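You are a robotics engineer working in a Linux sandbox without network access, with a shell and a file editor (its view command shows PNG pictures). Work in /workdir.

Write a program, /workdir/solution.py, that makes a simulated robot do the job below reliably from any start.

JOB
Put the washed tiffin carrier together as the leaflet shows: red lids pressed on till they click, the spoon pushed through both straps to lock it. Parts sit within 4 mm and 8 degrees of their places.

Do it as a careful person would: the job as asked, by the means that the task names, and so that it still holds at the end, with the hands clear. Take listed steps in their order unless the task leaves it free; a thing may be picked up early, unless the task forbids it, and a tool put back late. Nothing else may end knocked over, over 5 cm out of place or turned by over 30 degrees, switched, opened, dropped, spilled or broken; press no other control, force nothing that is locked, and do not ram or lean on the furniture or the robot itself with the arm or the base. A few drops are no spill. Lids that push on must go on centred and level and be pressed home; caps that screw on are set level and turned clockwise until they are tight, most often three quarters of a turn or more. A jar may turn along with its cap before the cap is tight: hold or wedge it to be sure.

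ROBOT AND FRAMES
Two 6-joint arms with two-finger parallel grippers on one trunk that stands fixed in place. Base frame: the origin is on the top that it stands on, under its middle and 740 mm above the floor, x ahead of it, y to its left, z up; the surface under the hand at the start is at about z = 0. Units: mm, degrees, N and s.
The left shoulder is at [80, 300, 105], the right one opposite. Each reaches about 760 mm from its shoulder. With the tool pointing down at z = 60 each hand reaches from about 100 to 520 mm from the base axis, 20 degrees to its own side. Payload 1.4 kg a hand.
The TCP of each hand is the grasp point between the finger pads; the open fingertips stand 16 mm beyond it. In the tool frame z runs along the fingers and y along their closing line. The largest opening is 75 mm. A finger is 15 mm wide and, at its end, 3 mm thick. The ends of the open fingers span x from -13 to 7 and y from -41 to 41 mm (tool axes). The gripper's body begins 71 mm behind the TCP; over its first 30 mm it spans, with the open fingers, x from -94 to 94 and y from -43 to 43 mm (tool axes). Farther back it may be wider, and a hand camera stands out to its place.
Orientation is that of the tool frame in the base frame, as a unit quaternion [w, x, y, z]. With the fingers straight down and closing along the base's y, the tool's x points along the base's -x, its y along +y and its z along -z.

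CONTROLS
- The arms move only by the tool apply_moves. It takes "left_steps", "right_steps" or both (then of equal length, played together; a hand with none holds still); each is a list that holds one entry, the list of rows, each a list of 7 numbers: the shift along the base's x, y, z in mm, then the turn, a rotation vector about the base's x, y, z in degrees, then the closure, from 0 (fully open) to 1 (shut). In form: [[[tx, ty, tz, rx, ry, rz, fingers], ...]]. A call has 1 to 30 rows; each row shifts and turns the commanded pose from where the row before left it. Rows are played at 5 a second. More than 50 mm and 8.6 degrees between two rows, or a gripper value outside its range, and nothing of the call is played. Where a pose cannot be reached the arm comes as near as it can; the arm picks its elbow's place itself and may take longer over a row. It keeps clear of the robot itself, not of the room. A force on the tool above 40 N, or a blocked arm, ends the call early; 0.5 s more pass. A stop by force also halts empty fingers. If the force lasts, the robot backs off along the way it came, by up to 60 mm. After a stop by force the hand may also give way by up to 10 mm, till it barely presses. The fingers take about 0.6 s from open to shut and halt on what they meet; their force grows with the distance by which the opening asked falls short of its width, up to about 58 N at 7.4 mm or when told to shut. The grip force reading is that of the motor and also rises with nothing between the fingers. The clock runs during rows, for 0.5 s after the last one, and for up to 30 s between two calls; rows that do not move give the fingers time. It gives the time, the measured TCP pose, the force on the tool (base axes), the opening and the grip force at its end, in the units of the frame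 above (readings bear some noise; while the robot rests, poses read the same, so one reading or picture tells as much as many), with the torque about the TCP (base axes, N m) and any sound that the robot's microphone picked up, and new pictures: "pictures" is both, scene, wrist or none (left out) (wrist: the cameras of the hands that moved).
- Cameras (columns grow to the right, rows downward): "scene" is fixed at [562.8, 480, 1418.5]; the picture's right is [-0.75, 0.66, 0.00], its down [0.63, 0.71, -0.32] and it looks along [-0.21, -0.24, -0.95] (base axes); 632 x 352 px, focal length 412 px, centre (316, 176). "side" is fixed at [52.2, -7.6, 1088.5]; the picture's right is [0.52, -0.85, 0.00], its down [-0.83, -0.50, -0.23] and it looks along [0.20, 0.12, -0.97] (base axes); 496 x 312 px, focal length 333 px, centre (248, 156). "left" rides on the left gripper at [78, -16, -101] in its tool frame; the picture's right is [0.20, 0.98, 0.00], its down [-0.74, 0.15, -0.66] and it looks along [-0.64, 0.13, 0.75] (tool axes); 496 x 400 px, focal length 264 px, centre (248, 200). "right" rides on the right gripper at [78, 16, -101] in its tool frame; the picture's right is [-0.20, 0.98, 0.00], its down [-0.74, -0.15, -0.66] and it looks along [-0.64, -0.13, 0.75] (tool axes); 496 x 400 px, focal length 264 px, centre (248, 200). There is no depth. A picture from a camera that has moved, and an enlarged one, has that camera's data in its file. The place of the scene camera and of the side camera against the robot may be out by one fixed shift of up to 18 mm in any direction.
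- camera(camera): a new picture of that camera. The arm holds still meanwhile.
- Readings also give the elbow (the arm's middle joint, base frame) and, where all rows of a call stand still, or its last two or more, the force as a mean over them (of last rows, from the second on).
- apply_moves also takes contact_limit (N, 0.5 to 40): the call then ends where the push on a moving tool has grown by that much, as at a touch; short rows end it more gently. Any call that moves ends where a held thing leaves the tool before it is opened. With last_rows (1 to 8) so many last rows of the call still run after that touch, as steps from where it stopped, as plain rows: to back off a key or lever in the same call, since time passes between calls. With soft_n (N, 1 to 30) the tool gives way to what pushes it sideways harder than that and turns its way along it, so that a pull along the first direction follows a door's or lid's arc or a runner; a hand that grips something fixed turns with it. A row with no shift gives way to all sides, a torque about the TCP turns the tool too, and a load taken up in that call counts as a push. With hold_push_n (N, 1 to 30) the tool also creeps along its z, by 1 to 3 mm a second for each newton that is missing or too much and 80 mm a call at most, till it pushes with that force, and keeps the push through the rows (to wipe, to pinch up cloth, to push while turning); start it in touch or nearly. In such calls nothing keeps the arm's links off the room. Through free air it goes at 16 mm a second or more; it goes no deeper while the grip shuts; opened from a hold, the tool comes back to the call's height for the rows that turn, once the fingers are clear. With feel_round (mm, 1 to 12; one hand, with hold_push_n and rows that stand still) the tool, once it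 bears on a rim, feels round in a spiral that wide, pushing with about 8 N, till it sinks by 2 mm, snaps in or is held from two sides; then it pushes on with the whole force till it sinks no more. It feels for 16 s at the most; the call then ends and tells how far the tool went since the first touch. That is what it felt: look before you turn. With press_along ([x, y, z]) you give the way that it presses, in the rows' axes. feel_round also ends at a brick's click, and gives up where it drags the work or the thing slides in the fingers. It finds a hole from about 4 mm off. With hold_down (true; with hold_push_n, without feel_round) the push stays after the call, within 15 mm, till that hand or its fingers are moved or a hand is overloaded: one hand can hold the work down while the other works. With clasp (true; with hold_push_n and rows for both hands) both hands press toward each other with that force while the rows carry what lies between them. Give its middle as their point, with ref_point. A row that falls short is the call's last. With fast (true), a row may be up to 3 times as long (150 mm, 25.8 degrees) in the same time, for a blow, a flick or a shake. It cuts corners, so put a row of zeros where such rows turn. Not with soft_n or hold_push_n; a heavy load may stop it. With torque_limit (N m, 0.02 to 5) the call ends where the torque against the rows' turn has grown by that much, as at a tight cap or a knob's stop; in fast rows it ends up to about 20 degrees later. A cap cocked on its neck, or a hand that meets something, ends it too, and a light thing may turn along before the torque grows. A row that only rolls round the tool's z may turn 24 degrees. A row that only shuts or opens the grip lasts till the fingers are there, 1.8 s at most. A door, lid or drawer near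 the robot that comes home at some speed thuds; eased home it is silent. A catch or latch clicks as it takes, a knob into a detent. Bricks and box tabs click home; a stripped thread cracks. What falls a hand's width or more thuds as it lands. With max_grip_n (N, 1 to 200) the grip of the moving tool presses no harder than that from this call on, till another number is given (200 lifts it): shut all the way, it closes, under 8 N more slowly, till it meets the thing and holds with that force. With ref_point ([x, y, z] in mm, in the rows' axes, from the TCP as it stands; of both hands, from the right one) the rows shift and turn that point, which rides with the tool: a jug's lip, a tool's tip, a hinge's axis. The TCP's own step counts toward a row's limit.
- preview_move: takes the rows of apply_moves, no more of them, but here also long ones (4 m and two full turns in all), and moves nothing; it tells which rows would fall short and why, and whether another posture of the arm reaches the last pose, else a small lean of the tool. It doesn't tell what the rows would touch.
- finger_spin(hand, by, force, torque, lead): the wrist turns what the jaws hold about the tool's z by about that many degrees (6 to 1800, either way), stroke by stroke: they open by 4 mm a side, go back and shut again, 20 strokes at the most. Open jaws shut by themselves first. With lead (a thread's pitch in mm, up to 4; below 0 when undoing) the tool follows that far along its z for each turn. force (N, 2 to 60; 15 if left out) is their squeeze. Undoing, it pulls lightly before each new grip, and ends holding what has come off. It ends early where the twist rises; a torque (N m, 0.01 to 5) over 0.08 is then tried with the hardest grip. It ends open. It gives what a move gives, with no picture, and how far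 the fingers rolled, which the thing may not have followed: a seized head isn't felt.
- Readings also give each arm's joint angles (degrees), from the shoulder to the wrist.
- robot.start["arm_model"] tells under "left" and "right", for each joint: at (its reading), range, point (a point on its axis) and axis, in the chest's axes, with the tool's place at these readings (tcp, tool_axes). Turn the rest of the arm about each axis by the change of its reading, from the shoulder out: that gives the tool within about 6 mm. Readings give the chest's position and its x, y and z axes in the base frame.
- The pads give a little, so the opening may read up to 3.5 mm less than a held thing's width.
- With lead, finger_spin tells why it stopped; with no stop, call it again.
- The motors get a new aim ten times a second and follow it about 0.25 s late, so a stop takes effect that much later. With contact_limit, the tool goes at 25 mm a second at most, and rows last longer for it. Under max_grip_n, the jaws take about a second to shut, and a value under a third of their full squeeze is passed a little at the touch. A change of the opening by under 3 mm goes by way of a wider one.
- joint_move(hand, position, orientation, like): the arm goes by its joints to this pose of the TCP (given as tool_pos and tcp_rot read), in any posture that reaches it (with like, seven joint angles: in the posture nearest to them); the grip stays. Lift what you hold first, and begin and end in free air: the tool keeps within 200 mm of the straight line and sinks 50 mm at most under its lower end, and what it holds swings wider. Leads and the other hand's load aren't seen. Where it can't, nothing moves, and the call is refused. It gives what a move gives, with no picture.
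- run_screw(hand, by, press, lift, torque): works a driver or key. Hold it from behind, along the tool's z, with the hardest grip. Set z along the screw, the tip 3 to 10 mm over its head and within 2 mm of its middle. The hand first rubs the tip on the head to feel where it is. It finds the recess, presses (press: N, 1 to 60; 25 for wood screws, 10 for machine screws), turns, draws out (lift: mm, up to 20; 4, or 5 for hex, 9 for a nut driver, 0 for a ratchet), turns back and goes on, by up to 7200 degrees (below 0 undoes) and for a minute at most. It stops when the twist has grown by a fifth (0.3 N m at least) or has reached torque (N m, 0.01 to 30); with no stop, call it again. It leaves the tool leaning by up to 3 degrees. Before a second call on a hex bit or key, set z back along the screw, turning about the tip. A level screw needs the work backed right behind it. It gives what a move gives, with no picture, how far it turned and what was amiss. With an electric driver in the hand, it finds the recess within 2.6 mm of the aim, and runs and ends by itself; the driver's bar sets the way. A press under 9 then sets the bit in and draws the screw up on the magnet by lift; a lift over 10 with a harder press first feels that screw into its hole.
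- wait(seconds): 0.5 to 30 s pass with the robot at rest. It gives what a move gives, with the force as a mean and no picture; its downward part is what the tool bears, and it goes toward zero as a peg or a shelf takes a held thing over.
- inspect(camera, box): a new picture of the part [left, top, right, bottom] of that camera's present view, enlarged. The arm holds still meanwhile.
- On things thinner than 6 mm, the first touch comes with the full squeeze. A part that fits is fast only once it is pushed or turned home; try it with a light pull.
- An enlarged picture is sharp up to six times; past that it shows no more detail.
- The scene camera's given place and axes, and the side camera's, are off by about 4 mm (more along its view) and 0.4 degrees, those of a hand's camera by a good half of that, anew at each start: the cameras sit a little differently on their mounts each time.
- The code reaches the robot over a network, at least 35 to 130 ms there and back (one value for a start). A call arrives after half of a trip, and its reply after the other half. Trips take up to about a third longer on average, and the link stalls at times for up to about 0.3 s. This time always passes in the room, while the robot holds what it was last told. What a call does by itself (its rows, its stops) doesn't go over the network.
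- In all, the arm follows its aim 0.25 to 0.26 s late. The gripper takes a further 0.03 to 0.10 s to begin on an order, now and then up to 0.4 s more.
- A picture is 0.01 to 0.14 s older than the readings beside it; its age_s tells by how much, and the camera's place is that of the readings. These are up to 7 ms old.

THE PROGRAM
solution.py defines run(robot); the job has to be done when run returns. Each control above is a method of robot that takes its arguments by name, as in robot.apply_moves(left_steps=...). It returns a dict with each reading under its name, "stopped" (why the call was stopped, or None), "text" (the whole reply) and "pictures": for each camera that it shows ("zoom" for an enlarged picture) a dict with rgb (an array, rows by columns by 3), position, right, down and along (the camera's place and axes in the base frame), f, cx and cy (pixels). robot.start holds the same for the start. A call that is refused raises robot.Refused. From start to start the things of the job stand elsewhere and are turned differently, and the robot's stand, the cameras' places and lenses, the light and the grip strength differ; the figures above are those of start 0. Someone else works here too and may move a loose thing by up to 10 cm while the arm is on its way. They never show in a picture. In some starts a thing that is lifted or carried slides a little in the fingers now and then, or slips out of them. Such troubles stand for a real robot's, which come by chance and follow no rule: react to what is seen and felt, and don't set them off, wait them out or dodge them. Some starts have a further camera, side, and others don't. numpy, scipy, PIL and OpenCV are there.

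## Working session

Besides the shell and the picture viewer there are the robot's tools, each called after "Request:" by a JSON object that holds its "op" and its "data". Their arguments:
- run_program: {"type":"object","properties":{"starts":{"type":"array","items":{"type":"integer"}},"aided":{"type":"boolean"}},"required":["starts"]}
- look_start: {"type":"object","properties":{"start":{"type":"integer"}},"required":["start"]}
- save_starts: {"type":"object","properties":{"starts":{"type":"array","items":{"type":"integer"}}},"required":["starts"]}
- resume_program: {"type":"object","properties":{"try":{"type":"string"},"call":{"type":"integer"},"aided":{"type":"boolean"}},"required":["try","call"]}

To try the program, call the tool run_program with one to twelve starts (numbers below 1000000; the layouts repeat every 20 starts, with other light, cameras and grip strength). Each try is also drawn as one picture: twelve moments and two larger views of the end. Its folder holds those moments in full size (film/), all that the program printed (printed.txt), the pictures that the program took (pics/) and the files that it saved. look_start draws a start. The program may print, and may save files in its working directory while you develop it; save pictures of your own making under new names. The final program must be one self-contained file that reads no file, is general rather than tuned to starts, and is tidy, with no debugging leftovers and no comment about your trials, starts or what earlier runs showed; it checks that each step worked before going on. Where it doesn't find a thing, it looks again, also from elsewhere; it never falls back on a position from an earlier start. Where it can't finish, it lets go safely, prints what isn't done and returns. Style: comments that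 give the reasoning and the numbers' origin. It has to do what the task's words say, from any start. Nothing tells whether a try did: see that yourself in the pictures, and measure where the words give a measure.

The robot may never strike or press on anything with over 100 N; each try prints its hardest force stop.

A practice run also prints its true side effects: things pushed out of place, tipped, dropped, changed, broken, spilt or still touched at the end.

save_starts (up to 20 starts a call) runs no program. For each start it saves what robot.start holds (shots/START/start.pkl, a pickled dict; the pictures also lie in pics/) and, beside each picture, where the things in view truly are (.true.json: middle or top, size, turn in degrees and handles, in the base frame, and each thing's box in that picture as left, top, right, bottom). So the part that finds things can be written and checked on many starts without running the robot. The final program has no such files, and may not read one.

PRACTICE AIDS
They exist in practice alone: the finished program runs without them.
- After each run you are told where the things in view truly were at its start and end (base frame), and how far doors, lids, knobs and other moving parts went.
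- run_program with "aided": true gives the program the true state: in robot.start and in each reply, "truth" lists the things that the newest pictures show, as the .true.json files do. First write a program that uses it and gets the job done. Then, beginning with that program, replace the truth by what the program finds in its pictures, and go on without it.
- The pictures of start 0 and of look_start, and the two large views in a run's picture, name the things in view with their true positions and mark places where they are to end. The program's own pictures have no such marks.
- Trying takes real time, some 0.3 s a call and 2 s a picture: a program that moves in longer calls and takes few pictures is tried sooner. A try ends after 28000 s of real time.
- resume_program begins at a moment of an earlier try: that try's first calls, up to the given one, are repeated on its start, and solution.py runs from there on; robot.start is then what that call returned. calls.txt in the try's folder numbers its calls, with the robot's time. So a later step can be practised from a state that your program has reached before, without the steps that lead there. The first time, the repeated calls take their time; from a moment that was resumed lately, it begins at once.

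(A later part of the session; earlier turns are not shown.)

```bash
cd /workdir && sed -n 1,300p src/h_handling.py
```

```text
# ======================================================================================
# Picking parts up and setting them down
# ======================================================================================

HOVER = 60.0  # from this far above a part, the hand's camera sees all of it
SPARE, LET_GO = 14.0, 6.0  # the opening beyond a part's width, to take it and to leave it
GUARD = 25.0  # N; ends a move at a touch, and is more than the joints' friction shows
BORNE = 6.0  # N; with this much more force a part is known to rest on something
# How far a part may have shifted unseen: in its own axes, in the stack or as it was let go ...
JOSTLED, BRUSHED = variances(0.4, 0.4, 0, 0, 0, 0.4), variances(4, 4, 0, 0, 0, 4)
ASKEW = variances(4, 4, 4, 7, 7, 7)
# ... and in the tool's axes, as the pads closed on it or as it slid between them.
PINCHED, SLID = variances(1.5, 1.5, 0.5, 1, 1.5, 3), variances(4, 0.5, 4, 1.5, 7, 3)
CREPT = variances(0.1, 0, 0.1, 0, 0.2, 0)


def levelled(frame):
    return upright(*frame[:3, 3], yaw_of(frame))


def in_hand(play, part):
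    """A play that is given in the tool's axes, in those of the held part."""
    return passed_down(part.local) @ play @ passed_down(part.local).T


def shortfall(eases, enough):
    """By how much each ease is less than enough, or than the best one where none is enough."""
    return np.maximum(np.clip(eases.max(), -20, enough) - eases, 0)


def spaced(start, end, stride):
    """From start to end in equal steps no longer than the stride, without the start."""
    return np.linspace(start, end, int(np.ceil(abs(end - start) / stride)) + 1)[1:]


class Seat:
    """The place of a part: at `offset` in the axes of `base`, and turned by `yaw` against `guide`.

    The part comes in from `rise` away. At the distances in `gates` it enters something tight,
    with `room` to either side; up to the first of them it keeps `swerve` aside. It is let go
    `early` before its place, or pressed till it clicks. A way in is a turn of the part and a
    lean that it may start with, where the arm's reach ends.
    """

    axis = UP  # against the way in, in the part's axes
    leans = (0,)
    tips = np.zeros((1, 3))  # the points of the part that have to pass a gate
    focus = None  # the spot that the free hand's camera has to watch, if any
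    attempts = 10  # at each gate

    def __init__(self, kind, base, offset, gates, room, rise=HOVER, guide=None, yaw=0.0, early=0.0, swerve=0.0):
        self.kind, self.base, self.offset, self.guide, self.yaw = kind, base, offset, guide or base, yaw
        self.gates, self.room, self.rise, self.early, self.swerve = gates, room, rise, early, swerve
        self.clicks = kind is POT_LID
        self.ways = list(itertools.product(self.turns(), self.leans))
        self.choice, self.ease = 0, 0.0  # the chosen way
        self.part, self.hold, self.rated_hold = None, None, None  # the part, and its pose in the tool's axes
        self.drag = 2.0  # N; what the joints' friction shows as while the part goes in freely
        self.slack = 0.5 if room > 1.5 or self.clicks else 0.3  # degrees by which the wrist may be off

    def turns(self):
        return self.kind.turns

    @property
    def way(self):
        return self.ways[self.choice]

    @property
    def pose(self):
        return upright(*carry(levelled(self.base.pose), self.offset), yaw_of(self.guide.pose) + self.yaw)

    @property
    def back(self):
        return (self.pose @ self.way[0])[:3, :3] @ self.axis

    def on_way(self, way, distance):
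        """The part's pose at a distance along a way, in the seat's axes."""
        turn, lean = way
        before = distance - self.gates[0]
        lean *= np.interp(before, (6, self.rise - self.gates[0]), (0, 1))
        return shifted(turn @ pose(turn=(0, lean, 0)), (0, self.swerve * (before > 4), distance))

    def all_ways(self):
        """The part's poses along each way, and what each way costs."""
        distances = np.linspace(self.early, self.rise, max(3, int(self.rise / 20) + 1))
        poses = self.pose @ np.array([[self.on_way(way, distance) for distance in distances] for way in self.ways])
        return poses, np.array([abs(lean) / 5 for _, lean in self.ways])

    def tool(self, distance, aside=np.eye(4)):
        """The tool's pose that has the held part this far from its place."""
        return self.pose @ self.on_way(self.way, distance) @ aside @ inverse(self.hold)

    def point(self, distance):
        """The point of the held part that matters most there, in the tool's axes."""
        return self.hold[:3, 3]

    def next_trial(self, gate, failures):
        """If a part catches again and again, the pictures are a little off: it feels round in a spiral."""
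        angle = np.radians(137.5 * failures)
        across = np.linalg.svd([self.axis])[2][1:]
        return pose(0.65 * self.room * np.sqrt(failures - 1) * np.array([np.cos(angle), np.sin(angle)]) @ across)

    def shows_slips(self, own_camera):
        """Whether a picture can be trusted if it has the part elsewhere in the hand than believed."""
        return True

    def off(self):
        """The part's pose in the axes that it has in its place."""
        home = inverse(levelled(self.base.pose)) @ self.pose @ self.on_way(self.way, 0)
        return inverse(self.base.pose @ home) @ self.part.pose

    def misfit(self):
        """How far the part is from its place: along the way in, aside of it, in lean and in turn."""
        off = self.off()
        turn = abs(wrapped(yaw_of(off), self.kind.period)) if self.kind.period else 0.0
        return (carry(off, self.tips) @ self.axis).max(), norm(np.cross(off[:3, 3], self.axis)), lean_of(off), turn

    def is_filled(self):
        """Within the job's 4 mm and 8 degrees, less what the pictures may be off by."""
        along, aside, lean, turn = self.misfit()
        return abs(along) < 2.5 and aside < max(3.3, self.room) and lean < 4 and turn < 6


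class Grooves(Seat):
    """A divider's place. Once it is well into its grooves it is let go, and slides home by itself."""

    leans, attempts = (0, -10, 10), 16
    FEEL = np.array([0, 0, 1, -1, 0, 1, -1, 2, -2, 1, -1, 2, -2, 0, 3, -3, 0])
    catches = 0  # how often each end has stayed on top

    @property
    def tips(self):
        return self.kind.shape.bounds * (1, 0, 0)

    @property
    def focus(self):
        return self.pose[:3, 3] + DIVIDER_HEIGHT * UP

    def next_trial(self, gate, failures):
        """Each end feels for its own groove; one that got in keeps its place."""
        if gate < self.gates[0]:  # the grooves guide it by now, but the two notches have to meet
            return pose((0.5 * self.FEEL[failures], 0, 0))
        heights = carry(self.off(), self.tips)[:, 2]
        self.catches = self.catches * (failures > 1) + (heights > heights.max() - 2)
        rear, front = self.room * self.FEEL[self.catches]
        return upright(0.5 * (failures % 3 - 1), (rear + front) / 2, 0, np.degrees((front - rear) / np.ptp(self.tips)))


class Windows(Seat):
    """The spoon's place. It comes in level from either side, and may start a little rolled."""

    axis, leans = np.array([1.0, 0, 0]), (0, -7, 7)
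    HOME = 12.3  # as in the leaflet: the tip stands out by 20 mm, and the bowl stops just short of the strap

    @property
    def focus(self):
        return carry(self.pose @ self.way[0], (35, 0, 0))

    def turns(self):
        return FRAME.turns

    def on_way(self, way, distance):
        turn, roll = way
        return turn @ pose((self.HOME + distance, 0, 0), (roll * distance / self.rise, 0, 0))

    def point(self, distance):
        """The tip; once that is through the first window, midway between the two."""
        return carry(self.hold, (SPOON_TIP + max(self.gates[0] - distance, 0) / 2, 0, 0))

    def shows_slips(self, own_camera):
        """Too little of the shiny shaft shows from the side, or between the straps; and there they guide it."""
        return own_camera and self.misfit()[0] > self.gates[0] - 10

    def next_trial(self, gate, failures):
        """The tip feels round, while the shaft stays put where it will pass the first window."""
        tip, span = super().next_trial(gate, failures)[:3, 3], STRAP_IN + STRAP_OUT
        pivot = pose((SPOON_TIP + span, 0, 0))
        return pivot @ pose(turn=np.degrees(np.cross(tip, self.axis) / span)) @ inverse(pivot)


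class Handling(Finding):
    """The cell with its ways to take and leave parts."""

    watcher = None  # the free arm, while its camera looks on

    # ---- rating grips

    def rate(self, arm, ways, grips, opening, without=()):
        """For each way of a part and each grip, the ease with which an arm follows."""
        tools = ways[:, None] @ grips[:, None]
        return self.reach(arm, opening, without, alone=True).ease(tools.reshape(-1, *tools.shape[2:])).reshape(tools.shape[:2])

    def rate_pick(self, arm, part, at=None):
        """Ease for each turn and grip. The fingertips may come close to the floor, so they are rated a little higher."""
        turned = levelled(part.pose if at is None else at) @ part.kind.turns
        ways = np.stack([shifted(turned, height * UP) for height in np.linspace(5, HOVER, 3)], axis=1)
        return self.rate(arm, ways, part.kind.grips, part.kind.width + SPARE, [part])

    def rate_seat(self, arm, seat, grips, without=()):
        """Ease for each way and grip."""
        ways, costs = seat.all_ways()
        return self.rate(arm, ways, grips, seat.kind.width + LET_GO, without) - costs[:, None]

    # ---- checking

    def shows(self, arm, part):
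        return self.in_view(self.lenses[arm.name], arm.camera, part) > IN_VIEW

    def look(self, arm, part, play, loose=None):
        return self.see(self.photograph(arm, part), arm.camera, part, play, loose)

    def look_at_stack(self, arm, picture, base, play, but=None):
        """Update what a picture shows of a stack's top, and of a part in it. Tells if any of that was seen.

        What shows most is asked first whether the stack has shifted. The frame is asked last, since
        any upright lines pass for its straps.
        """
        footing, seen = base.footing, False
        tops = sorted((part for part in self.parts if part.kind.radius and part.rides_on(footing) and part is not but),
                      key=lambda part: -part.place[2])[:3]
        shares = {part: self.in_view(picture, arm.camera, part) for part in (*tops, *base.lineage[:2], footing)}
        for part in sorted(shares, key=lambda part: (part is footing, -shares[part] * len(part.shape.points))):
            play = None if seen and part is footing else play
            if shares[part] > IN_VIEW / 2 and self.see(picture, arm.camera, part, play, footing, SEEN - 0.1 * seen):
                seen, play = True, None if part.kind.period else play
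        return seen

    def look_over(self, arm, top, near):
        """Make sure where a part or a stack stands. A tilted hand's camera doesn't see what is right below it."""
        for looker, posture in ((arm, near), (self.other(arm), REST)):
            views = self.views_of(looker, top, posture)[:9:4]
            if len(views):
                self.rest(self.other(looker))
            for view in views:
                self.travel(looker, view)
                if self.look_at_stack(looker, self.photograph(looker, *top.lineage), top, PUSHED):
                    return self.rest(self.other(arm))
        raise Lost(top.footing)

    def look_at_held(self, picture, looker, part, slips=True):
        """The grip's width tells that the part is there, so a poorer fit will do."""
        return self.see(picture, looker.camera, part, in_hand(SLID, part) if slips else None, enough=SEEN - 0.1)

    def look_at_seat(self, arm, seat):
        """Update the part and what it goes onto. Seen in one picture, the two share that camera's errors."""
        part, stack = seat.part, [] if seat.base is self.room else [seat.base]
        seen = expected = False
        self.belief.loosen(part, in_hand(CREPT, part))
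        for looker in filter(None, (arm, self.watcher)):
            picture = self.photograph(looker, part, *stack, settled=looker is not arm, focus=seat.focus)
            if stack and looker is self.watcher:
                self.look_at_stack(looker, picture, seat.base, BRUSHED)
            if self.in_view(picture, looker.camera, part) > IN_VIEW / 2:
                seen |= bool(self.look_at_held(picture, looker, part, seat.shows_slips(looker is arm)))
                expected |= self.shows(looker, part)
            if stack and looker is arm:
                self.look_at_stack(looker, picture, seat.base, BRUSHED)
        if expected and not seen:
            raise Trouble(f"the {part.kind.name} isn't seen in the hand")
        self.follow_hold(arm, seat)

    def post_watcher(self, arm, seat):
        """Bring the free hand's camera to where it sees the held part's side as it goes in."""
        watcher, present = self.other(arm), arm.joints
        views = self.viewpoints(watcher, seat.focus, (200, 250, 320, 400), (10, 25, 40, 50, 60), askance=True)
        for distance in (seat.rise, *seat.gates, seat.early):
            arm.links.set_joints(arm.joints_to(seat.tool(distance)))
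            views = views[self.reach_on_the_way(watcher).clearance(views) > ROOMY]
        worths = np.zeros(len(views))
        for distance in (seat.gates[0], seat.early):
            arm.links.set_joints(arm.joints_to(seat.tool(distance)))
            shares, eyes = self.sights(watcher, seat.part, views)
            worths += shares * np.abs(unit(eyes)[:, 1]) - norm(eyes) / 2000
        arm.links.set_joints(present)
        say("watch", len(views), worths.max(initial=-9))
        if worths.max(initial=0) > 0.12:
            self.watcher = watcher
            self.travel(watcher, views[np.argmax(worths)])

    # ---- taking

    def withdraw(self, arm, height):
        """Rise straight up, as far toward this height above the present place as the arm reaches."""
        here = arm.tool.pose
        heights = np.arange(0, height + 5, 5.0)
        within = joint_room(arm.joints_to(np.array([shifted(here, h * UP) for h in heights]))) > 1
        for step in spaced(0, heights[max(np.argmin(np.append(within, False)) - 1, 0)], 35):
            ended = self.glide(arm, shifted(here, step * UP))
            if ended:
                raise Trouble(f"the {arm.name} hand was stopped as it rose: {ended}")

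    def back_out(self, arm, seat):
        """Draw the held part out of its seat by the way that it came."""
        for distance in spaced(min(seat.misfit()[0], seat.rise), seat.rise, 18):
            self.glide(arm, seat.tool(distance), seat.point(distance))

    def pick(self, arm, part, grip):
        """Take a part; `grip` is the tool's pose in the part's axes."""
        def tool(height=0.0):
```

```bash
cd /workdir && sed -n 300,575p src/h_handling.py
```

```text
        def tool(height=0.0):
            return pose(carry(part.pose, grip[:3, 3]) + height * UP, (levelled(part.pose) @ grip)[:3, :3])

        self.rest(self.other(arm))
        if self.sights(arm, part, [arm.joints_to(tool(HOVER))])[0][0] < IN_VIEW:
            self.look_over(arm, part, arm.joints_to(tool(HOVER)))
        self.travel(arm, arm.joints_to(tool(HOVER)))
        self.set_opening(arm, part.kind.width + SPARE)
        # Just above the part the fingers can't touch it yet, whatever the first look got wrong.
        above = min(part.kind.height - carry(grip, FINGER_END)[:, 2].min() + 8, HOVER - 10)
        for height, lower, tolerance in ((HOVER, above, 2.5), (above, 3, 1.0)):
            if not self.look(arm, part, PUSHED) and self.shows(arm, part):
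                raise Lost(part)
            self.settle(arm, tool(height), tolerance)
            if any(self.glide(arm, tool(step), contact_limit=GUARD) for step in spaced(height, lower, 15)):
                raise Trouble(f"the fingers met something on their way to the {part.kind.name}")
        self.settle(arm, tool(), 1.0, tries=3)
        self.set_opening(arm, 0)
        if not part.kind.fills(arm.width):
            raise Trouble(f"the fingers closed to {arm.width:.1f} mm on the {part.kind.name}")
        self.leave_fixtures(part)
        seat = part.seat if part.parent else None
        self.belief.hand_over(part, arm.tool)
        self.belief.loosen(part, in_hand(PINCHED, part))
        # The pads centre the part between them, and a flat part also lies flat on them.
        self.belief.assume(arm.tool, part, grip, np.diag([0, 1 / 0.4 ** 2, 0, *np.array([1, 0, 1]) * part.kind.flat / 0.7 ** 2]))
        arm.held = part
        if seat:
            seat.hold = part.local
            self.back_out(arm, seat)
        else:
            self.withdraw(arm, HOVER)

    # ---- setting down

    def creep(self, arm, seat, start, end, aside):
        """Move the held part on in short steps. Tells if something bore it or stood in its way."""
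        back, sag = seat.back, arm.sag
        for distance in spaced(start, end, 1.2 if seat.room < 1 else 2.2):
            goal, point = seat.tool(distance, aside), seat.point(distance)
            if self.glide(arm, goal, point, seat.slack) or (arm.force @ back > seat.drag + BORNE and arm.miss(goal, point)[0] @ back < -1):
                arm.sag = sag
                return True
        return False

    def press(self, arm):
        """Push straight down, by aiming ever deeper, till there is a click or far more force than one takes."""
        for _ in range(8):
            deeper = joints_for(arm.side, shifted(tool_pose(arm.side, arm.aim), -1.5 * UP))
            if arm.force[2] > (12 if "snap" in self.heard else 24) or self.play(arm, [deeper]):
                break
        return "snap" in self.heard

    def enter(self, arm, seat, gate):
        """Bring the held part from just before a gate through it; after the last one, to its place.

        Returns how far it then is from its place.
        """
        home, watched, aside = gate < 10, seat.focus is not None, np.eye(4)
        for attempt in range(seat.attempts):
            self.look_at_seat(arm, seat)
            self.settle(arm, seat.tool(gate + 3, aside), max(seat.room / 2, 0.5), seat.point(gate + 3), seat.slack)
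            self.heard = ""
            borne = self.creep(arm, seat, gate + 3, -4 if home else gate - 4.5, aside)
            if seat.base is self.room or not (borne or home or watched):
                return gate - 4.5
            for part in seat.base.lineage:
                self.belief.loosen(part, JOSTLED)
            if seat.clicks:
                if self.press(arm):
                    return 0.0
            else:
                self.look_at_seat(arm, seat)
                along, _, lean, _ = seat.misfit()
                say("   enter", gate, attempt, borne, np.array(seat.misfit()), step_between(np.eye(4), seat.off()))
                if along < (1.6 if home else gate - 2) and (watched or lean < 2.5):
                    return along
            aside = seat.next_trial(gate, attempt + 1)
            self.glide(arm, seat.tool(gate + 3), seat.point(gate + 3))
        raise Trouble(f"the {seat.kind.name} doesn't go into its place")

    def advance(self, arm, seat, start, end):
        """Bring the held part on along its way, where nothing should hold it up."""
        for distance in spaced(start, end, 25 if end > seat.gates[0] else 18):
            if self.glide(arm, seat.tool(distance), seat.point(distance), seat.slack, contact_limit=GUARD):
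                raise Trouble(f"the {seat.kind.name} met something on its way in")
            if distance > seat.gates[0]:
                seat.drag = np.clip(arm.force @ seat.back, seat.drag, 10)
            if seat.focus is not None and distance < seat.gates[0]:
                # The stack tips at less force than the arm can feel, so it is watched instead.
                self.look_at_seat(arm, seat)
                if seat.misfit()[0] > distance + 5:
                    raise Trouble(f"the {seat.kind.name} sticks on its way in")

    def bring_in(self, arm, seat):
        """Take the held part through all gates. If that fails, back out by the same way."""
        distance = seat.rise
        try:
            self.look_at_seat(arm, seat)
            self.settle(arm, seat.tool(distance), 2.0, seat.point(distance))
            for gate in seat.gates:
                self.advance(arm, seat, distance, gate + (5 if seat.swerve else 3))
                distance = self.enter(arm, seat, gate)
            if seat.gates[-1] >= 10:
                self.advance(arm, seat, distance, seat.early)
                self.settle(arm, seat.tool(seat.early), 1.2, seat.point(seat.early), tries=3)
        except Trouble:
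            if arm.held:
                self.back_out(arm, seat)
            raise

    def let_go(self, arm, seat):
        """Leave the held part where it is."""
        part, arm.sag = arm.held, np.zeros(6)
        self.play(arm, [arm.joints])  # it neither presses nor carries now, or the hand would jump as it opens
        arm.held, part.seat = None, seat
        self.belief.hand_over(part, None if seat.base is self.room else seat.base)
        if part.kind.flat and seat.base is self.room:
            # On its edge, a divider rights itself from a lean of up to 6 degrees. The fingers keep it
            # within that till it stands still, and then go far enough not to brush it.
            self.set_opening(arm, part.kind.width + 2.5)
            self.pause()
            self.set_opening(arm, 30)
        else:
            self.set_opening(arm, max(arm.width, part.kind.width) + LET_GO)
        self.settle_part(seat)

    def place(self, arm, seat):
        """Bring the held part to its place, leave it there and check it."""
        part = seat.part = arm.held
        if not self.look_at_held(self.photograph(arm, part), arm, part) and self.shows(arm, part):
            raise Trouble(f"the {part.kind.name} isn't seen in the hand")
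        self.rest(self.other(arm))
        self.choose_way(arm, seat)
        if seat.base is not self.room:
            self.look_over(arm, seat.base, arm.joints_to(seat.tool(seat.rise)))
            self.choose_way(arm, seat)
        self.travel(arm, arm.joints_to(seat.tool(seat.rise)))
        self.watcher = None
        if seat.focus is not None:
            self.post_watcher(arm, seat)
        self.bring_in(arm, seat)
        self.let_go(arm, seat)
        self.rest(self.other(arm))
        self.withdraw(arm, HOVER)
        if not seat.clicks:
            self.check_seat(arm, seat)

    def choose_way(self, arm, seat):
        eases = self.rate_seat(arm, seat, inverse(seat.part.local)[None])[:, 0]
        if not np.isfinite(eases.max()):
            raise Trouble(f"the {seat.kind.name} sits badly in the hand")
        seat.choice, seat.ease = np.argmax(eases), eases.max()
        seat.hold = seat.rated_hold = seat.part.local
        say("   way", int(np.argmax(eases)), seat.way[1], eases.max())

    def follow_hold(self, arm, seat):
        """The hand makes up for a part that has slid in it, as long as it then stays clear of things."""
        hold = seat.part.local
        if norm(step_between(inverse(seat.rated_hold), inverse(hold)).reshape(2, 3)).max() > 3:
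            say("   slid", step_between(inverse(seat.rated_hold), inverse(hold)))
            if self.rate_seat(arm, seat, inverse(hold)[None])[seat.choice, 0] < min(seat.ease, 2) - 2:
                raise Trouble(f"the {seat.kind.name} has slid too far in the hand")
            seat.rated_hold = hold
        seat.hold = hold

    def settle_part(self, seat):
        """A part that is let go sinks onto its seat, somewhere within the room that it has there."""
        part, home = seat.part, seat.pose @ seat.on_way(seat.way, 0)
        if part.parent is not None:
            home = inverse(levelled(part.parent.pose)) @ home
        self.belief.reset(part, part.parent, home, seat.room / 2, seat.room / 2, 0.4, 0.3, 0.3, 1.0)

    def check_seat(self, arm, seat):
        part = seat.part
        seen = self.shows(arm, part) and self.look(arm, part, ASKEW)
        for view in () if seen else self.views_of(arm, part, arm.joints)[:9:4]:
            self.travel(arm, view)
            picture = self.photograph(arm, *part.lineage)
            if part.parent is not None:
                self.look_at_stack(arm, picture, part.parent, BRUSHED, but=part)
            if self.see(picture, arm.camera, part, ASKEW):
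                seen = True
                break
        say("   after", bool(seen), np.array(seat.misfit()))
        if not seen:
            raise Lost(part)
        if seat.base is not self.room and not seat.is_filled():
            raise Trouble(f"the {part.kind.name} doesn't sit right")

    # ---- choosing

    def stands(self, part):
        """Poses at which a part may be left for a while, with room round them and near both arms; the best first."""
        kind = part.kind
        others = Shape(*self.stand, Placed(self.room.shape.solids[0], self.room.pose),
                       *[other.solid for other in self.parts if not other.rides_on(part)])
        spots = np.array([(x, y, 0.0) for x in range(130, 520, 20) for y in range(-260, 261, 20)])
        if kind is SPOON:
            # The fingers have to reach below its bowl, so its neck is laid across a tray's rim.
            places = np.array([levelled(tray.pose) @ upright(*point[:2], TRAY_RIM + SHAFT / 2, 90 * tangent[0] + yaw)
                               for tray in self.trays for point, tangent in zip(tray.shape.points[3::5], tray.shape.tangents[3::5])
                               for yaw in (-40, 0, 40, 140, 180, 220)]) @ pose((-SPOON_NECK, 0, 0))
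            outlines = carry(places, kind.plan[::8])
            gaps = np.array([others.distance(outline).min() for outline in outlines])
            gaps[self.floor_at(outlines[:, norm(kind.plan[::8] - (SPOON_NECK, 0, 0)) > 30])[1].min(axis=1) < 8] = 0
            rests = [other.pose for other in self.parts if other.kind is RESTS and other.parent is None]
            places, gaps = np.array([*rests, *places]), np.append([70] * len(rests), gaps)
        else:
            spots[:, 2], from_rim = self.floor_at(spots)
            gaps = np.minimum(others.distance(spots + 4 * UP), others.distance(spots + 25 * UP)) - kind.radius - 6
            gaps[from_rim < kind.radius + 6] = 0
            yaws = range(0, kind.period, 30) if kind.period else [0]
            places, gaps = np.array([upright(*spot, yaw) for spot in spots for yaw in yaws]), np.repeat(gaps, len(yaws))
        worths = np.minimum(gaps, 70) - norm(places[:, :2, 3] - (280, 0)) / 6
        return places[[k for k in np.argsort(-worths, kind="stable") if gaps[k] > 12]]

    def table_seat(self, kind, place):
        in_room = inverse(self.room.pose) @ place
        return Seat(kind, self.room, in_room[:3, 3], (3,), 4.0, yaw=yaw_of(in_room))

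    def rate_picks(self, part, at=None):
        """Ease for each arm, turn and grip."""
        return np.array([self.rate_pick(arm, part, at) for arm in self.arms])

    def move_aside(self, part, lack_at, to_beat=np.inf):
        """Stand a part at a better place, if there is one; `lack_at` tells how much a place leaves to be wished."""
        kind, picks, best = part.kind, self.rate_picks(part), (to_beat,)
        lacks = shortfall(picks.max(axis=1) - kind.costs, AMPLE / 2)
        for count, place in enumerate(self.stands(part)[:150] if np.isfinite(lacks.min()) else ()):
            lack = lack_at(place)
            if lack < best[0]:
                totals = lack + lacks + np.maximum(AMPLE / 2 - self.rate_picks(part, place).max(axis=1), 0)
                if totals.min() < best[0]:
                    best = (totals.min(), *np.unravel_index(np.argmin(totals + kind.costs / 10), totals.shape), place)
            if len(best) > 1 and best[0] < 0.5 + count / 12:  # the longer the search, the less it asks
                break
        if len(best) == 1:
            return False
        _, hand, grip, place = best
        say("move", kind.name, self.arms[hand].name, best[0], place[:3, 3], yaw_of(place), count)
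        self.pick(self.arms[hand], part, kind.turns[np.argmax(picks[hand, :, grip])] @ kind.grips[grip])
        self.place(self.arms[hand], self.table_seat(kind, place))
        return True

    def fetch(self, seat, parts):
        """Take one of these parts with a hand and a grip that can also bring it to the seat.

        Where no hand can do both well, the part is first stood where one can.
        """
        def lack_at(place):
            return (lacks + np.maximum(AMPLE / 2 - self.rate_picks(part, place).max(axis=1), 0)).min()

        kind = seat.kind
        for moves in range(3):
            eases = np.array([self.rate_seat(arm, seat, kind.grips, parts if len(parts) == 1 else ()).max(axis=0) - kind.costs
                              for arm in self.arms])
            if not np.isfinite(eases.max()):
                raise Trouble(f"no hand can bring the {kind.name} to its place")
            lacks, choices = shortfall(eases, AMPLE / 2 if seat.room > 1 else AMPLE), []
            for part in parts:
                picks = self.rate_picks(part)
                totals = lacks + shortfall(picks.max(axis=1), AMPLE / 2)
                worths = (2 * eases + picks.max(axis=1)) / 20 - totals
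                hand, grip = np.unravel_index(np.argmax(worths), worths.shape)
                choices.append((worths[hand, grip], picks.max(), totals[hand, grip], part, self.arms[hand],
                                kind.turns[np.argmax(picks[hand, :, grip])] @ kind.grips[grip]))
            *_, lack, part, arm, grip = max(choices, key=lambda choice: choice[:2])
            say("fetch", kind.name, arm.name, "lack", lack, "seat", eases.max(axis=1), part.place, "tilt", 180 - lean_of(grip), grip[:3, 3])
            if lack > 2 and (not moves or lack == np.inf) and self.move_aside(part, lack_at, lack - 1.5):
                continue
            if lack < np.inf:
                self.pick(arm, part, grip)
                return arm
            break
        raise Trouble(f"no hand gets a good hold on the {kind.name}") if part.confirmed else Lost(part)
```

```bash
cd /workdir && cat src/i_job.py src/j_run.py src/g_finding.py
```

```text
# ======================================================================================
# The job
# ======================================================================================

THINGS = (YELLOW_TRAY, CREAM_TRAY, FRAME, TWO_WELL_TIN, TWO_WELL_TIN, GROOVED_TIN, *[POT] * 4, *[POT_LID] * 4,
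          LONG_DIVIDER, SHORT_DIVIDER, FLAT_LID, KNOB_LID, HANDLE, SPOON)
HANDLE_LEVEL = 163.0  # the top of the knob, on which the handle's plate lies


def follow_leaflet(frame, put):
    """Go through the leaflet's steps. `put` fills a seat, and returns the part that is then in it."""
    def tier(kind, below):
        step = 4.0 if below is frame else below.kind.height - TIN_FOOT
        level = below.place[2] - frame.place[2] + step
        # A tin's prongs have to take the straps between them, and then its foot has to nest.
        gates = (6,) if kind is KNOB_LID else (STRAP_TOP - level - (kind.height - 14), 6)
        return put(Seat(kind, below, (0, 0, step), gates, 1.6, STRAP_TOP + 10 - level, frame))

    def fill(tin):
        pots = [put(Seat(POT, tin, (0, side * WELL, TIN_FLOOR), (3,), 2.2, 65)) for side in BOTH]
        for side, pot in zip(BOTH, pots):
            # A lid would pass the tin's rim with only 2 mm to spare, so it comes down nearer to the middle.
            put(Seat(POT_LID, pot, (0, 0, POT_HEIGHT - POT_LID_SKIRT), (8,), 1.2, guide=tin, swerve=-2.5 * side))
        return tin

    deep = tier(GROOVED_TIN, fill(tier(TWO_WELL_TIN, frame)))
    floor = (0, 0, TIN_FLOOR)
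    put(Grooves(LONG_DIVIDER, deep, floor, (GROOVE_TOP - TIN_FLOOR,), 0.7, 72, early=9))
    put(Grooves(SHORT_DIVIDER, deep, floor, (GROOVE_TOP - TIN_FLOOR, DIVIDER_HEIGHT / 2), 0.7, 72, yaw=90, early=6))
    put(Seat(FLAT_LID, deep, (0, 0, TIN_FLOOR + DIVIDER_HEIGHT), (25, 3), 1.9, 55))
    tier(KNOB_LID, fill(tier(TWO_WELL_TIN, deep)))
    put(Seat(HANDLE, frame, (0, 0, HANDLE_LEVEL), (STRAP_TOP - HANDLE_LEVEL, 3), 1.6, 35))
    gates = [strap - SPOON_TIP - Windows.HOME for strap in (STRAP_OUT, -STRAP_IN)]
    put(Windows(SPOON, frame, (0, 0, (WINDOW_LOW + WINDOW_HIGH) / 2), gates, 1.5, gates[0] + 22))


class Job(Handling):
    def __init__(self, robot):
        super().__init__(robot)
        self.undone = list(THINGS[3:])

    def clear_hands(self):
        """Open the empty hands that are down among the things, and raise them."""
        for arm in self.arms:
            if arm.tool.place[2] < 260:
                with contextlib.suppress(Trouble):  # if it can't rise, the next move plans its own way out
                    if not arm.held and arm.opening < arm.width + 1:
                        self.set_opening(arm, arm.width + LET_GO)
                    self.withdraw(arm, 40)

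    def persist(self, step, *arguments):
        """Do a step; if something goes amiss, find out how things stand now and do it again."""
        trouble = None
        for attempt in range(8):
            try:
                if trouble:
                    self.clear_hands()
                    if isinstance(trouble, Lost):
                        self.refind(trouble.part)
                    elif attempt % 2 == 0:
                        self.put_down()
                return step(*arguments)
            except Trouble as error:
                trouble = error
                say("TROUBLE", error)
        raise trouble

    def put_down(self):
        """Stand a held part on the table, so that it can be taken anew."""
        for arm in self.arms:
            if arm.held:
                best, most = None, -np.inf
                for place in self.stands(arm.held):
                    seat = self.table_seat(arm.held.kind, place)
                    ease = self.rate_seat(arm, seat, inverse(arm.held.local)[None]).max()
                    if ease > most:
                        best, most = seat, ease
                    if most > 0:
                        break
                if best is None:
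                    raise Trouble(f"there is no place to put the {arm.held.kind.name} down")
                self.place(arm, best)

    def put(self, seat):
        def step():
            if seat.base.footing in self.missing:
                self.known(FRAME)
            arm = next((arm for arm in self.arms if arm.held), None)
            askew = seat.part in self.parts and seat.part.parent is seat.base
            self.place(arm or self.fetch(seat, [seat.part] if askew else self.known(seat.kind)), seat)
            return seat.part

        part = self.persist(step)
        self.undone.remove(seat.kind)
        for arm in self.arms:
            arm.shunned.clear()
        return part

    def learn_arm(self, arm):
        frame = self.known(FRAME)[0]
        self.rest(self.other(arm))
        self.calibrate(arm, frame)
        return frame

    def rehearse(self, place, tolls):
        """What the hardest step would lack if the frame stood at this place. `tolls` holds one for each kind and arm."""
        def put(seat):
            if seat.kind in tolls:
                eases = [(self.rate_seat(arm, seat, seat.kind.grips) - seat.kind.costs).max() for arm in self.arms]
                lacks.append(AMPLE * (seat.kind is not LONG_DIVIDER) - max(eases - tolls[seat.kind]))  # it passes close by a strap anywhere
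            self.parts.append(Part(seat.kind, seat.base, inverse(seat.base.pose) @ seat.pose @ seat.on_way(seat.way, 0)))
            return self.parts[-1]

        real, self.parts, lacks = self.parts, [Part(FRAME, None, place)], [0.0]
        follow_leaflet(self.parts[0], put)
        self.parts = real
        say("rehearse", place[:3, 3], round(yaw_of(place)), np.array(lacks))
        return max(lacks)

    def site_frame(self):
        """Leave the frame where it stands, unless a later step would be hard or out of reach there."""
        self.put_down()
        frame, tolls = self.known(FRAME)[0], {}
        # Small parts are easily passed from hand to hand; for a large one there may be no room on the table.
        for kind in (TWO_WELL_TIN, GROOVED_TIN, KNOB_LID, LONG_DIVIDER, SHORT_DIVIDER, HANDLE, SPOON):
            takes = self.rate_picks(self.known(kind)[0]).max(axis=(1, 2)) > 0
            tolls[kind] = np.where(takes, 0, 6 if kind.circle else 0.5)
        lack = self.rehearse(frame.pose, tolls)
        if lack > AMPLE / 2:
            self.move_aside(frame, lambda place: self.rehearse(place, tolls), lack - 1.5)
        return frame

    def prepare(self):
        self.survey(THINGS)
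        for arm in self.arms:
            self.persist(self.learn_arm, arm)
        return self.persist(self.site_frame)

    def assemble(self, frame):
        follow_leaflet(frame, self.put)
        for arm in self.arms:
            self.rest(arm)

    def give_up(self):
        """Leave the hands empty and clear, as far as that can be done."""
        for step in (self.clear_hands, self.put_down, *[functools.partial(self.rest, arm) for arm in self.arms]):
            with contextlib.suppress(Trouble):
                step()


def run(robot):
    job = Job(robot)
    try:
        job.assemble(job.prepare())
        print("The tiffin carrier is put together and locked.")
    except (Trouble, Missing, robot.Refused) as reason:
        job.give_up()
        print(f"Not done, because {reason}. Still to be put in: {', '.join(kind.name for kind in job.undone) or 'nothing'}.")

# A find must show some likeness to its kind; more if any small ring or straight edge resembles it.
LIKE = {POT: 0.72, SPOON: 0.78, HANDLE: 0.62}
# Large things are looked for first: a tin's well looks much like a pot, and so does a red lid.
GROUPS = ((YELLOW_TRAY,), (CREAM_TRAY,), (FRAME, TWO_WELL_TIN, GROOVED_TIN, FLAT_LID, KNOB_LID),
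          (POT_LID, LONG_DIVIDER, SHORT_DIVIDER, HANDLE), (POT, SPOON))
# Outward turns of an arm, times its bearings (upright, stretched up, folded), in which it may wait for a survey.
STANDBY = np.array([(-out, *bearing) for out in (0, 45, 90, -30)
                    for bearing in (REST[1:], (-10, 50, -30, 90, 90), (-10, 50, -30, 90, -90), FOLDED[1:])])
FIXTURES = {LONG_DIVIDER: HOLDER, SHORT_DIVIDER: HOLDER, SPOON: RESTS}


def far_or_near(in_camera):
    """The doubt of a thing's pose along the line of sight, from a camera whose height is off by about 12 mm."""
    sight = np.append(unit(inverse(in_camera)[:3, 3]), [0, 0, 0])
    return 12 ** 2 * np.outer(sight, sight)


class Finding(Cell):
    """The cell with its ways to find things of which it doesn't know where they are."""

    def __init__(self, robot):
        super().__init__(robot)
        # The fixed cameras may be out by a shift of up to 18 mm, and by 4 mm and 0.4 degrees more.
        self.posts = {name: self.belief.add(Node(None, lens.frame), 11, 11, 12, 0.4, 0.4, 0.4)
                      for name, lens in self.lenses.items() if name not in SIDE}
        self.missing, self.mirages = [], []

    def floor_at(self, spots):
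        """The level of the table or tray at these spots, and how far they are from a tray's rim."""
        inside = np.max([(tray.shape.bounds[1, :2] - np.abs(carry(inverse(tray.pose), spots)[..., :2])).min(axis=-1)
                         for tray in self.trays], axis=0)
        return TRAY_FLOOR * (inside > 0), np.abs(inside - 2) - 2

    def overlook(self, camera, pictures, area):
        """The plan view from a camera, and a node for the axes of that view."""
        for picture in pictures:
            picture.frame = camera.pose
        view = plan_view(pictures, area)
        return view, Node(camera, inverse(camera.pose) @ view.frame)

    def scan(self, name, spots):
        """A fixed camera's plan view of these spots, from pictures enlarged to nearly a pixel a millimetre."""
        lens, camera = self.snap(name), self.posts[name]
        seen, size = carry(inverse(camera.pose), spots), np.array([lens.width, lens.height])
        pixels, pictures = lens.pixels(seen), [lens]
        pixels = pixels[lens.inside(pixels, 0)]
        if len(pixels):
            tile = size * np.clip(lens.f / np.median(seen[:, 2]) / 0.9, 1 / 6, 1)
            low, high = bounds_of(pixels, 8)
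            counts = np.ceil((high - low) / tile / 0.95).astype(int)
            for step in np.ndindex(*counts):
                share = np.where(counts > 1, step / np.maximum(counts - 1, 1), 0.5)
                corner = np.clip(low + (high - low - tile) * share, 0, size - tile)
                if ((pixels > corner) & (pixels < corner + tile)).all(axis=1).mean() > 0.006:
                    pictures.append(self.snap(name, [*corner, *(corner + tile)]))
        return self.overlook(camera, pictures, bounds_of(spots[:, :2], 20))

    def judge(self, view, camera, kind, place):
        """Fit a thing of this kind near a place, if most of it would show."""
        part, back = Part(kind, None, place), inverse(view.frame)
        if self.in_view(view, camera, part) < 0.55:
            return None
        if kind.circle and kind.period:
            part.local = max((place @ upright(0, 0, 0, yaw) for yaw in range(0, kind.period, 6)),
                             key=lambda turned: Outline(view, kind.shape, back @ turned).lie(view, 2.5))
        doubt = variances(2.5, 2.5, 3 if kind is SPOON else 1, 0.4, 0.4, 3 if kind.period else 0.1) + far_or_near(back @ part.pose)
        return fit_pose(view, kind.shape, back @ part.pose, doubt, self.blockers(camera, part), 600)

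    def detect(self, view, camera, kinds):
        """The best finds of these kinds (each as often as it is listed), as kinds and fits.

        Two things can't stand in one place, so the better of two such finds rules the other out.
        """
        standing = [(part.kind, part.pose) for part in (self.parts if self.room else self.trays) if part.parent is None and part.kind.radius]
        finds = []
        for kind in dict.fromkeys(kinds):
            own, fits = view.only(kind.colour), []
            for place in likely_places(own, kind, TRAY_FLOOR / 2 + (kind is SPOON) * SPOON_REST):
                if self.room:
                    place[2, 3] += self.floor_at(place[:3, 3])[0] - TRAY_FLOOR / 2
                walled = self.room and (self.room.solid.distance(carry(place, [30 * UP]))[0] < 10
                                        or (inverse(self.room.pose) @ place)[0, 3] < TABLE_EDGE + 20)
                refuted = any(other is kind and norm(place[:2, 3] - at.place[:2]) < 20 for other, at in self.mirages)
                if len(fits) < kinds.count(kind) + (11 if kind.circle else 6) and not (
                        walled or refuted or any(overlap(kind, place, *other) for other in standing)):
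                    fits += filter(None, [self.judge(own, camera, kind, place)])
            # Each feature has to show: but for its bowl, the spoon looks like any straight rim.
            finds += [(kind, fit) for fit in fits if fit.likeness > LIKE.get(kind, 0.56)
                      and all((fit.labels == label).sum() >= 20 for label in set(kind.plan_labels))]
        wanted, result = list(kinds), []
        for kind, fit in sorted(finds, key=lambda find: -find[1].likeness):
            if kind in wanted and not any(overlap(kind, view.frame @ fit.in_camera, *other) for other in standing):
                wanted.remove(kind)
                standing.append((kind, view.frame @ fit.in_camera))
                result.append((kind, fit))
        return result

    def enter_find(self, part, camera, fit):
        """Believe a part to stand on the table where a fit has it."""
        place = camera.pose @ fit.in_camera
        floor = self.floor_at(place[:3, 3])[0] if self.room else 0.0
        on_rests = part.kind is SPOON
        self.belief.reset(part, None, upright(*place[:2, 3], floor + on_rests * SPOON_REST, yaw_of(place)),
                          100, 100, 5 if on_rests else 0.2, 0.1, 0.1, 30 if part.kind.period else 0.1)
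        # Such a small picture tells the direction well, but the distance hardly at all.
        noise = variances(1, 1, 1, 2, 2, 1) + 4 * far_or_near(fit.in_camera)
        self.belief.assume(part, camera, fit.in_camera, np.linalg.solve(np.eye(6) + fit.information @ noise, fit.information))

    def take_in(self, view, camera):
        """Look for the missing parts in a plan view; the trays first, since they tell where the room is."""
        for group in GROUPS:
            kinds = [part.kind for part in self.missing if part.kind in group]
            for kind, fit in self.detect(view, camera, kinds) if self.room or group in GROUPS[:2] else ():
                part = next(part for part in self.missing if part.kind is kind)
                self.enter_find(part, camera, fit)
                self.missing.remove(part)
                self.hazards = [] if kind is FRAME else self.hazards
                self.parts += [other for other in self.everything if other.rides_on(part) and self.room]
                self.trays += [part] * (not self.room)
                view.frame = camera.pose
                say("found", kind.name, part.place.round(), round(yaw_of(part.pose)), round(fit.likeness, 2))
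            if len(self.trays) == 2 and not self.room:
                yellow, cream = self.trays
                yaw = np.mean([wrapped(yaw_of(tray.pose), 90) for tray in self.trays])
                corner = upright(*(yellow.place + cream.place) / 2, yaw) @ pose(-BETWEEN_TRAYS)
                self.room = Part(ROOM, yellow, inverse(yellow.pose) @ corner)

    def stand_by(self, camera, spots, weights):
        """Take the arms to where they hide least of these spots from a camera. Returns which spots show."""
        shown = np.ones(len(spots), bool)
        for arm in self.arms:
            # A held part stays low. Turning outward has to wait till the walls are known.
            postures = STANDBY[3::4] if arm.held else STANDBY if self.room else STANDBY[:4]
            postures = postures[self.reach_on_the_way(arm).clearance(postures) > ROOMY]
            present, hidden = arm.joints, []
            for joints in (*postures, present):
                arm.links.set_joints(joints)
                hidden.append(Shape(*arm.solids()).hides(spots, camera.place))
            costs = np.array(hidden) @ weights + norm((np.vstack([postures, present]) - present) * MM_PER_DEGREE) / 500
            best = int(np.argmin(costs))
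            if best < len(postures):
                self.travel(arm, postures[best])
            shown &= ~hidden[best]
        return shown

    def sweep(self, spot):
        """Look round a spot with the hand camera that gets the best view from above."""
        for arm in sorted(self.arms, key=lambda arm: (bool(arm.held), -arm.side * spot[1])):
            self.rest(self.other(arm))
            views = self.viewpoints(arm, spot, (260, 330, 400), (50, 65, 80))
            if len(views):
                heights = (tool_pose(arm.side, views) @ arm.camera.local)[:, 2, 3]
                self.travel(arm, views[np.argmax(np.minimum(heights, 300) - norm((views - arm.joints) * MM_PER_DEGREE) / 10)])
                self.pause()
                return self.take_in(*self.overlook(arm.camera, [self.snap(arm.name)] * 2, bounds_of(spot[None, :2], 200)))

    def search(self, near=None, hands=True):
        """Search for the missing parts on the whole table, or round a place.

        Each fixed camera looks twice, the second time at what the arms hid. Then the hands' cameras look.
        """
        spots = np.array([(x, y, 20.0) for x in np.arange(*TABLE[:, 0], 20) for y in np.arange(*TABLE[:, 1], 20)])
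        if near is not None:
            spots = spots[norm((spots - near)[:, :2]) < 200]
        likely = np.exp(-(norm((spots - ((330, 0, 0) if near is None else near))[:, :2]) / (520 if near is None else 130)) ** 4)
        for name, camera in self.posts.items():
            weights = likely
            for _ in range(3 if near is None else 2):
                if self.missing and weights.max() > 0.3:
                    weights = np.where(self.stand_by(camera, spots, weights), 0.1 * weights, weights)
                    self.take_in(*self.scan(name, spots))
        if hands and self.room:
            likely = likely * (self.room.solid.distance(spots) > 15)
            while self.missing and likely.max() > 0.5:
                spot = spots[np.argmax(likely)]
                likely = likely * (norm(spots - spot) > (150 if near is None else 95))
                self.sweep(spot)

    def survey(self, kinds):
        """Find the room and all the things in it."""
        self.missing = [self.belief.add(Part(kind, None, np.eye(4)), *np.zeros(6)) for kind in kinds]
        self.everything = self.missing + [self.belief.add(Part(FIXTURES[part.kind], part, np.eye(4)), *np.zeros(6))
                                          for part in self.missing if part.kind in FIXTURES]
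        for arm in self.arms:
            self.rest(arm)
        self.search(hands=False)
        if not self.room:
            raise Trouble("the trays aren't seen")

    def leave_fixtures(self, part):
        for other in self.everything:
            if other.parent is part and other.kind in FIXTURES.values():
                self.belief.hand_over(other, None)

    def refind(self, part):
        """Search for a part that isn't where it was believed to be; what stands on it has gone with it."""
        for arm in self.arms:
            self.rest(arm)
        self.leave_fixtures(part)
        self.belief.hand_over(part, None)
        if not part.confirmed:
            self.mirages.append((part.kind, Node(self.room, inverse(self.room.pose) @ part.pose)))
        if part.kind is FRAME:  # it is tall, and may be anywhere within 10 cm
            self.hazards = [Placed(Hull(corners((-150, 150), (-150, 150), (0, STRAP_TOP))), upright(*part.place))]
        self.parts = [other for other in self.parts if not other.rides_on(part)]
        self.missing.append(part)
        self.search(part.place)

    def known(self, kind):
        """The parts of a kind that stand on the table, after a search if none is known."""
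        for attempt in range(3):
            parts = [part for part in self.parts if part.kind is kind and part.parent is None]
            if parts:
                return parts
            if attempt:
                self.mirages = []  # a close look may have been wrong to rule a place out
            if attempt < 2:
                self.search()
        raise Missing(f"the {kind.name} isn't found")
```

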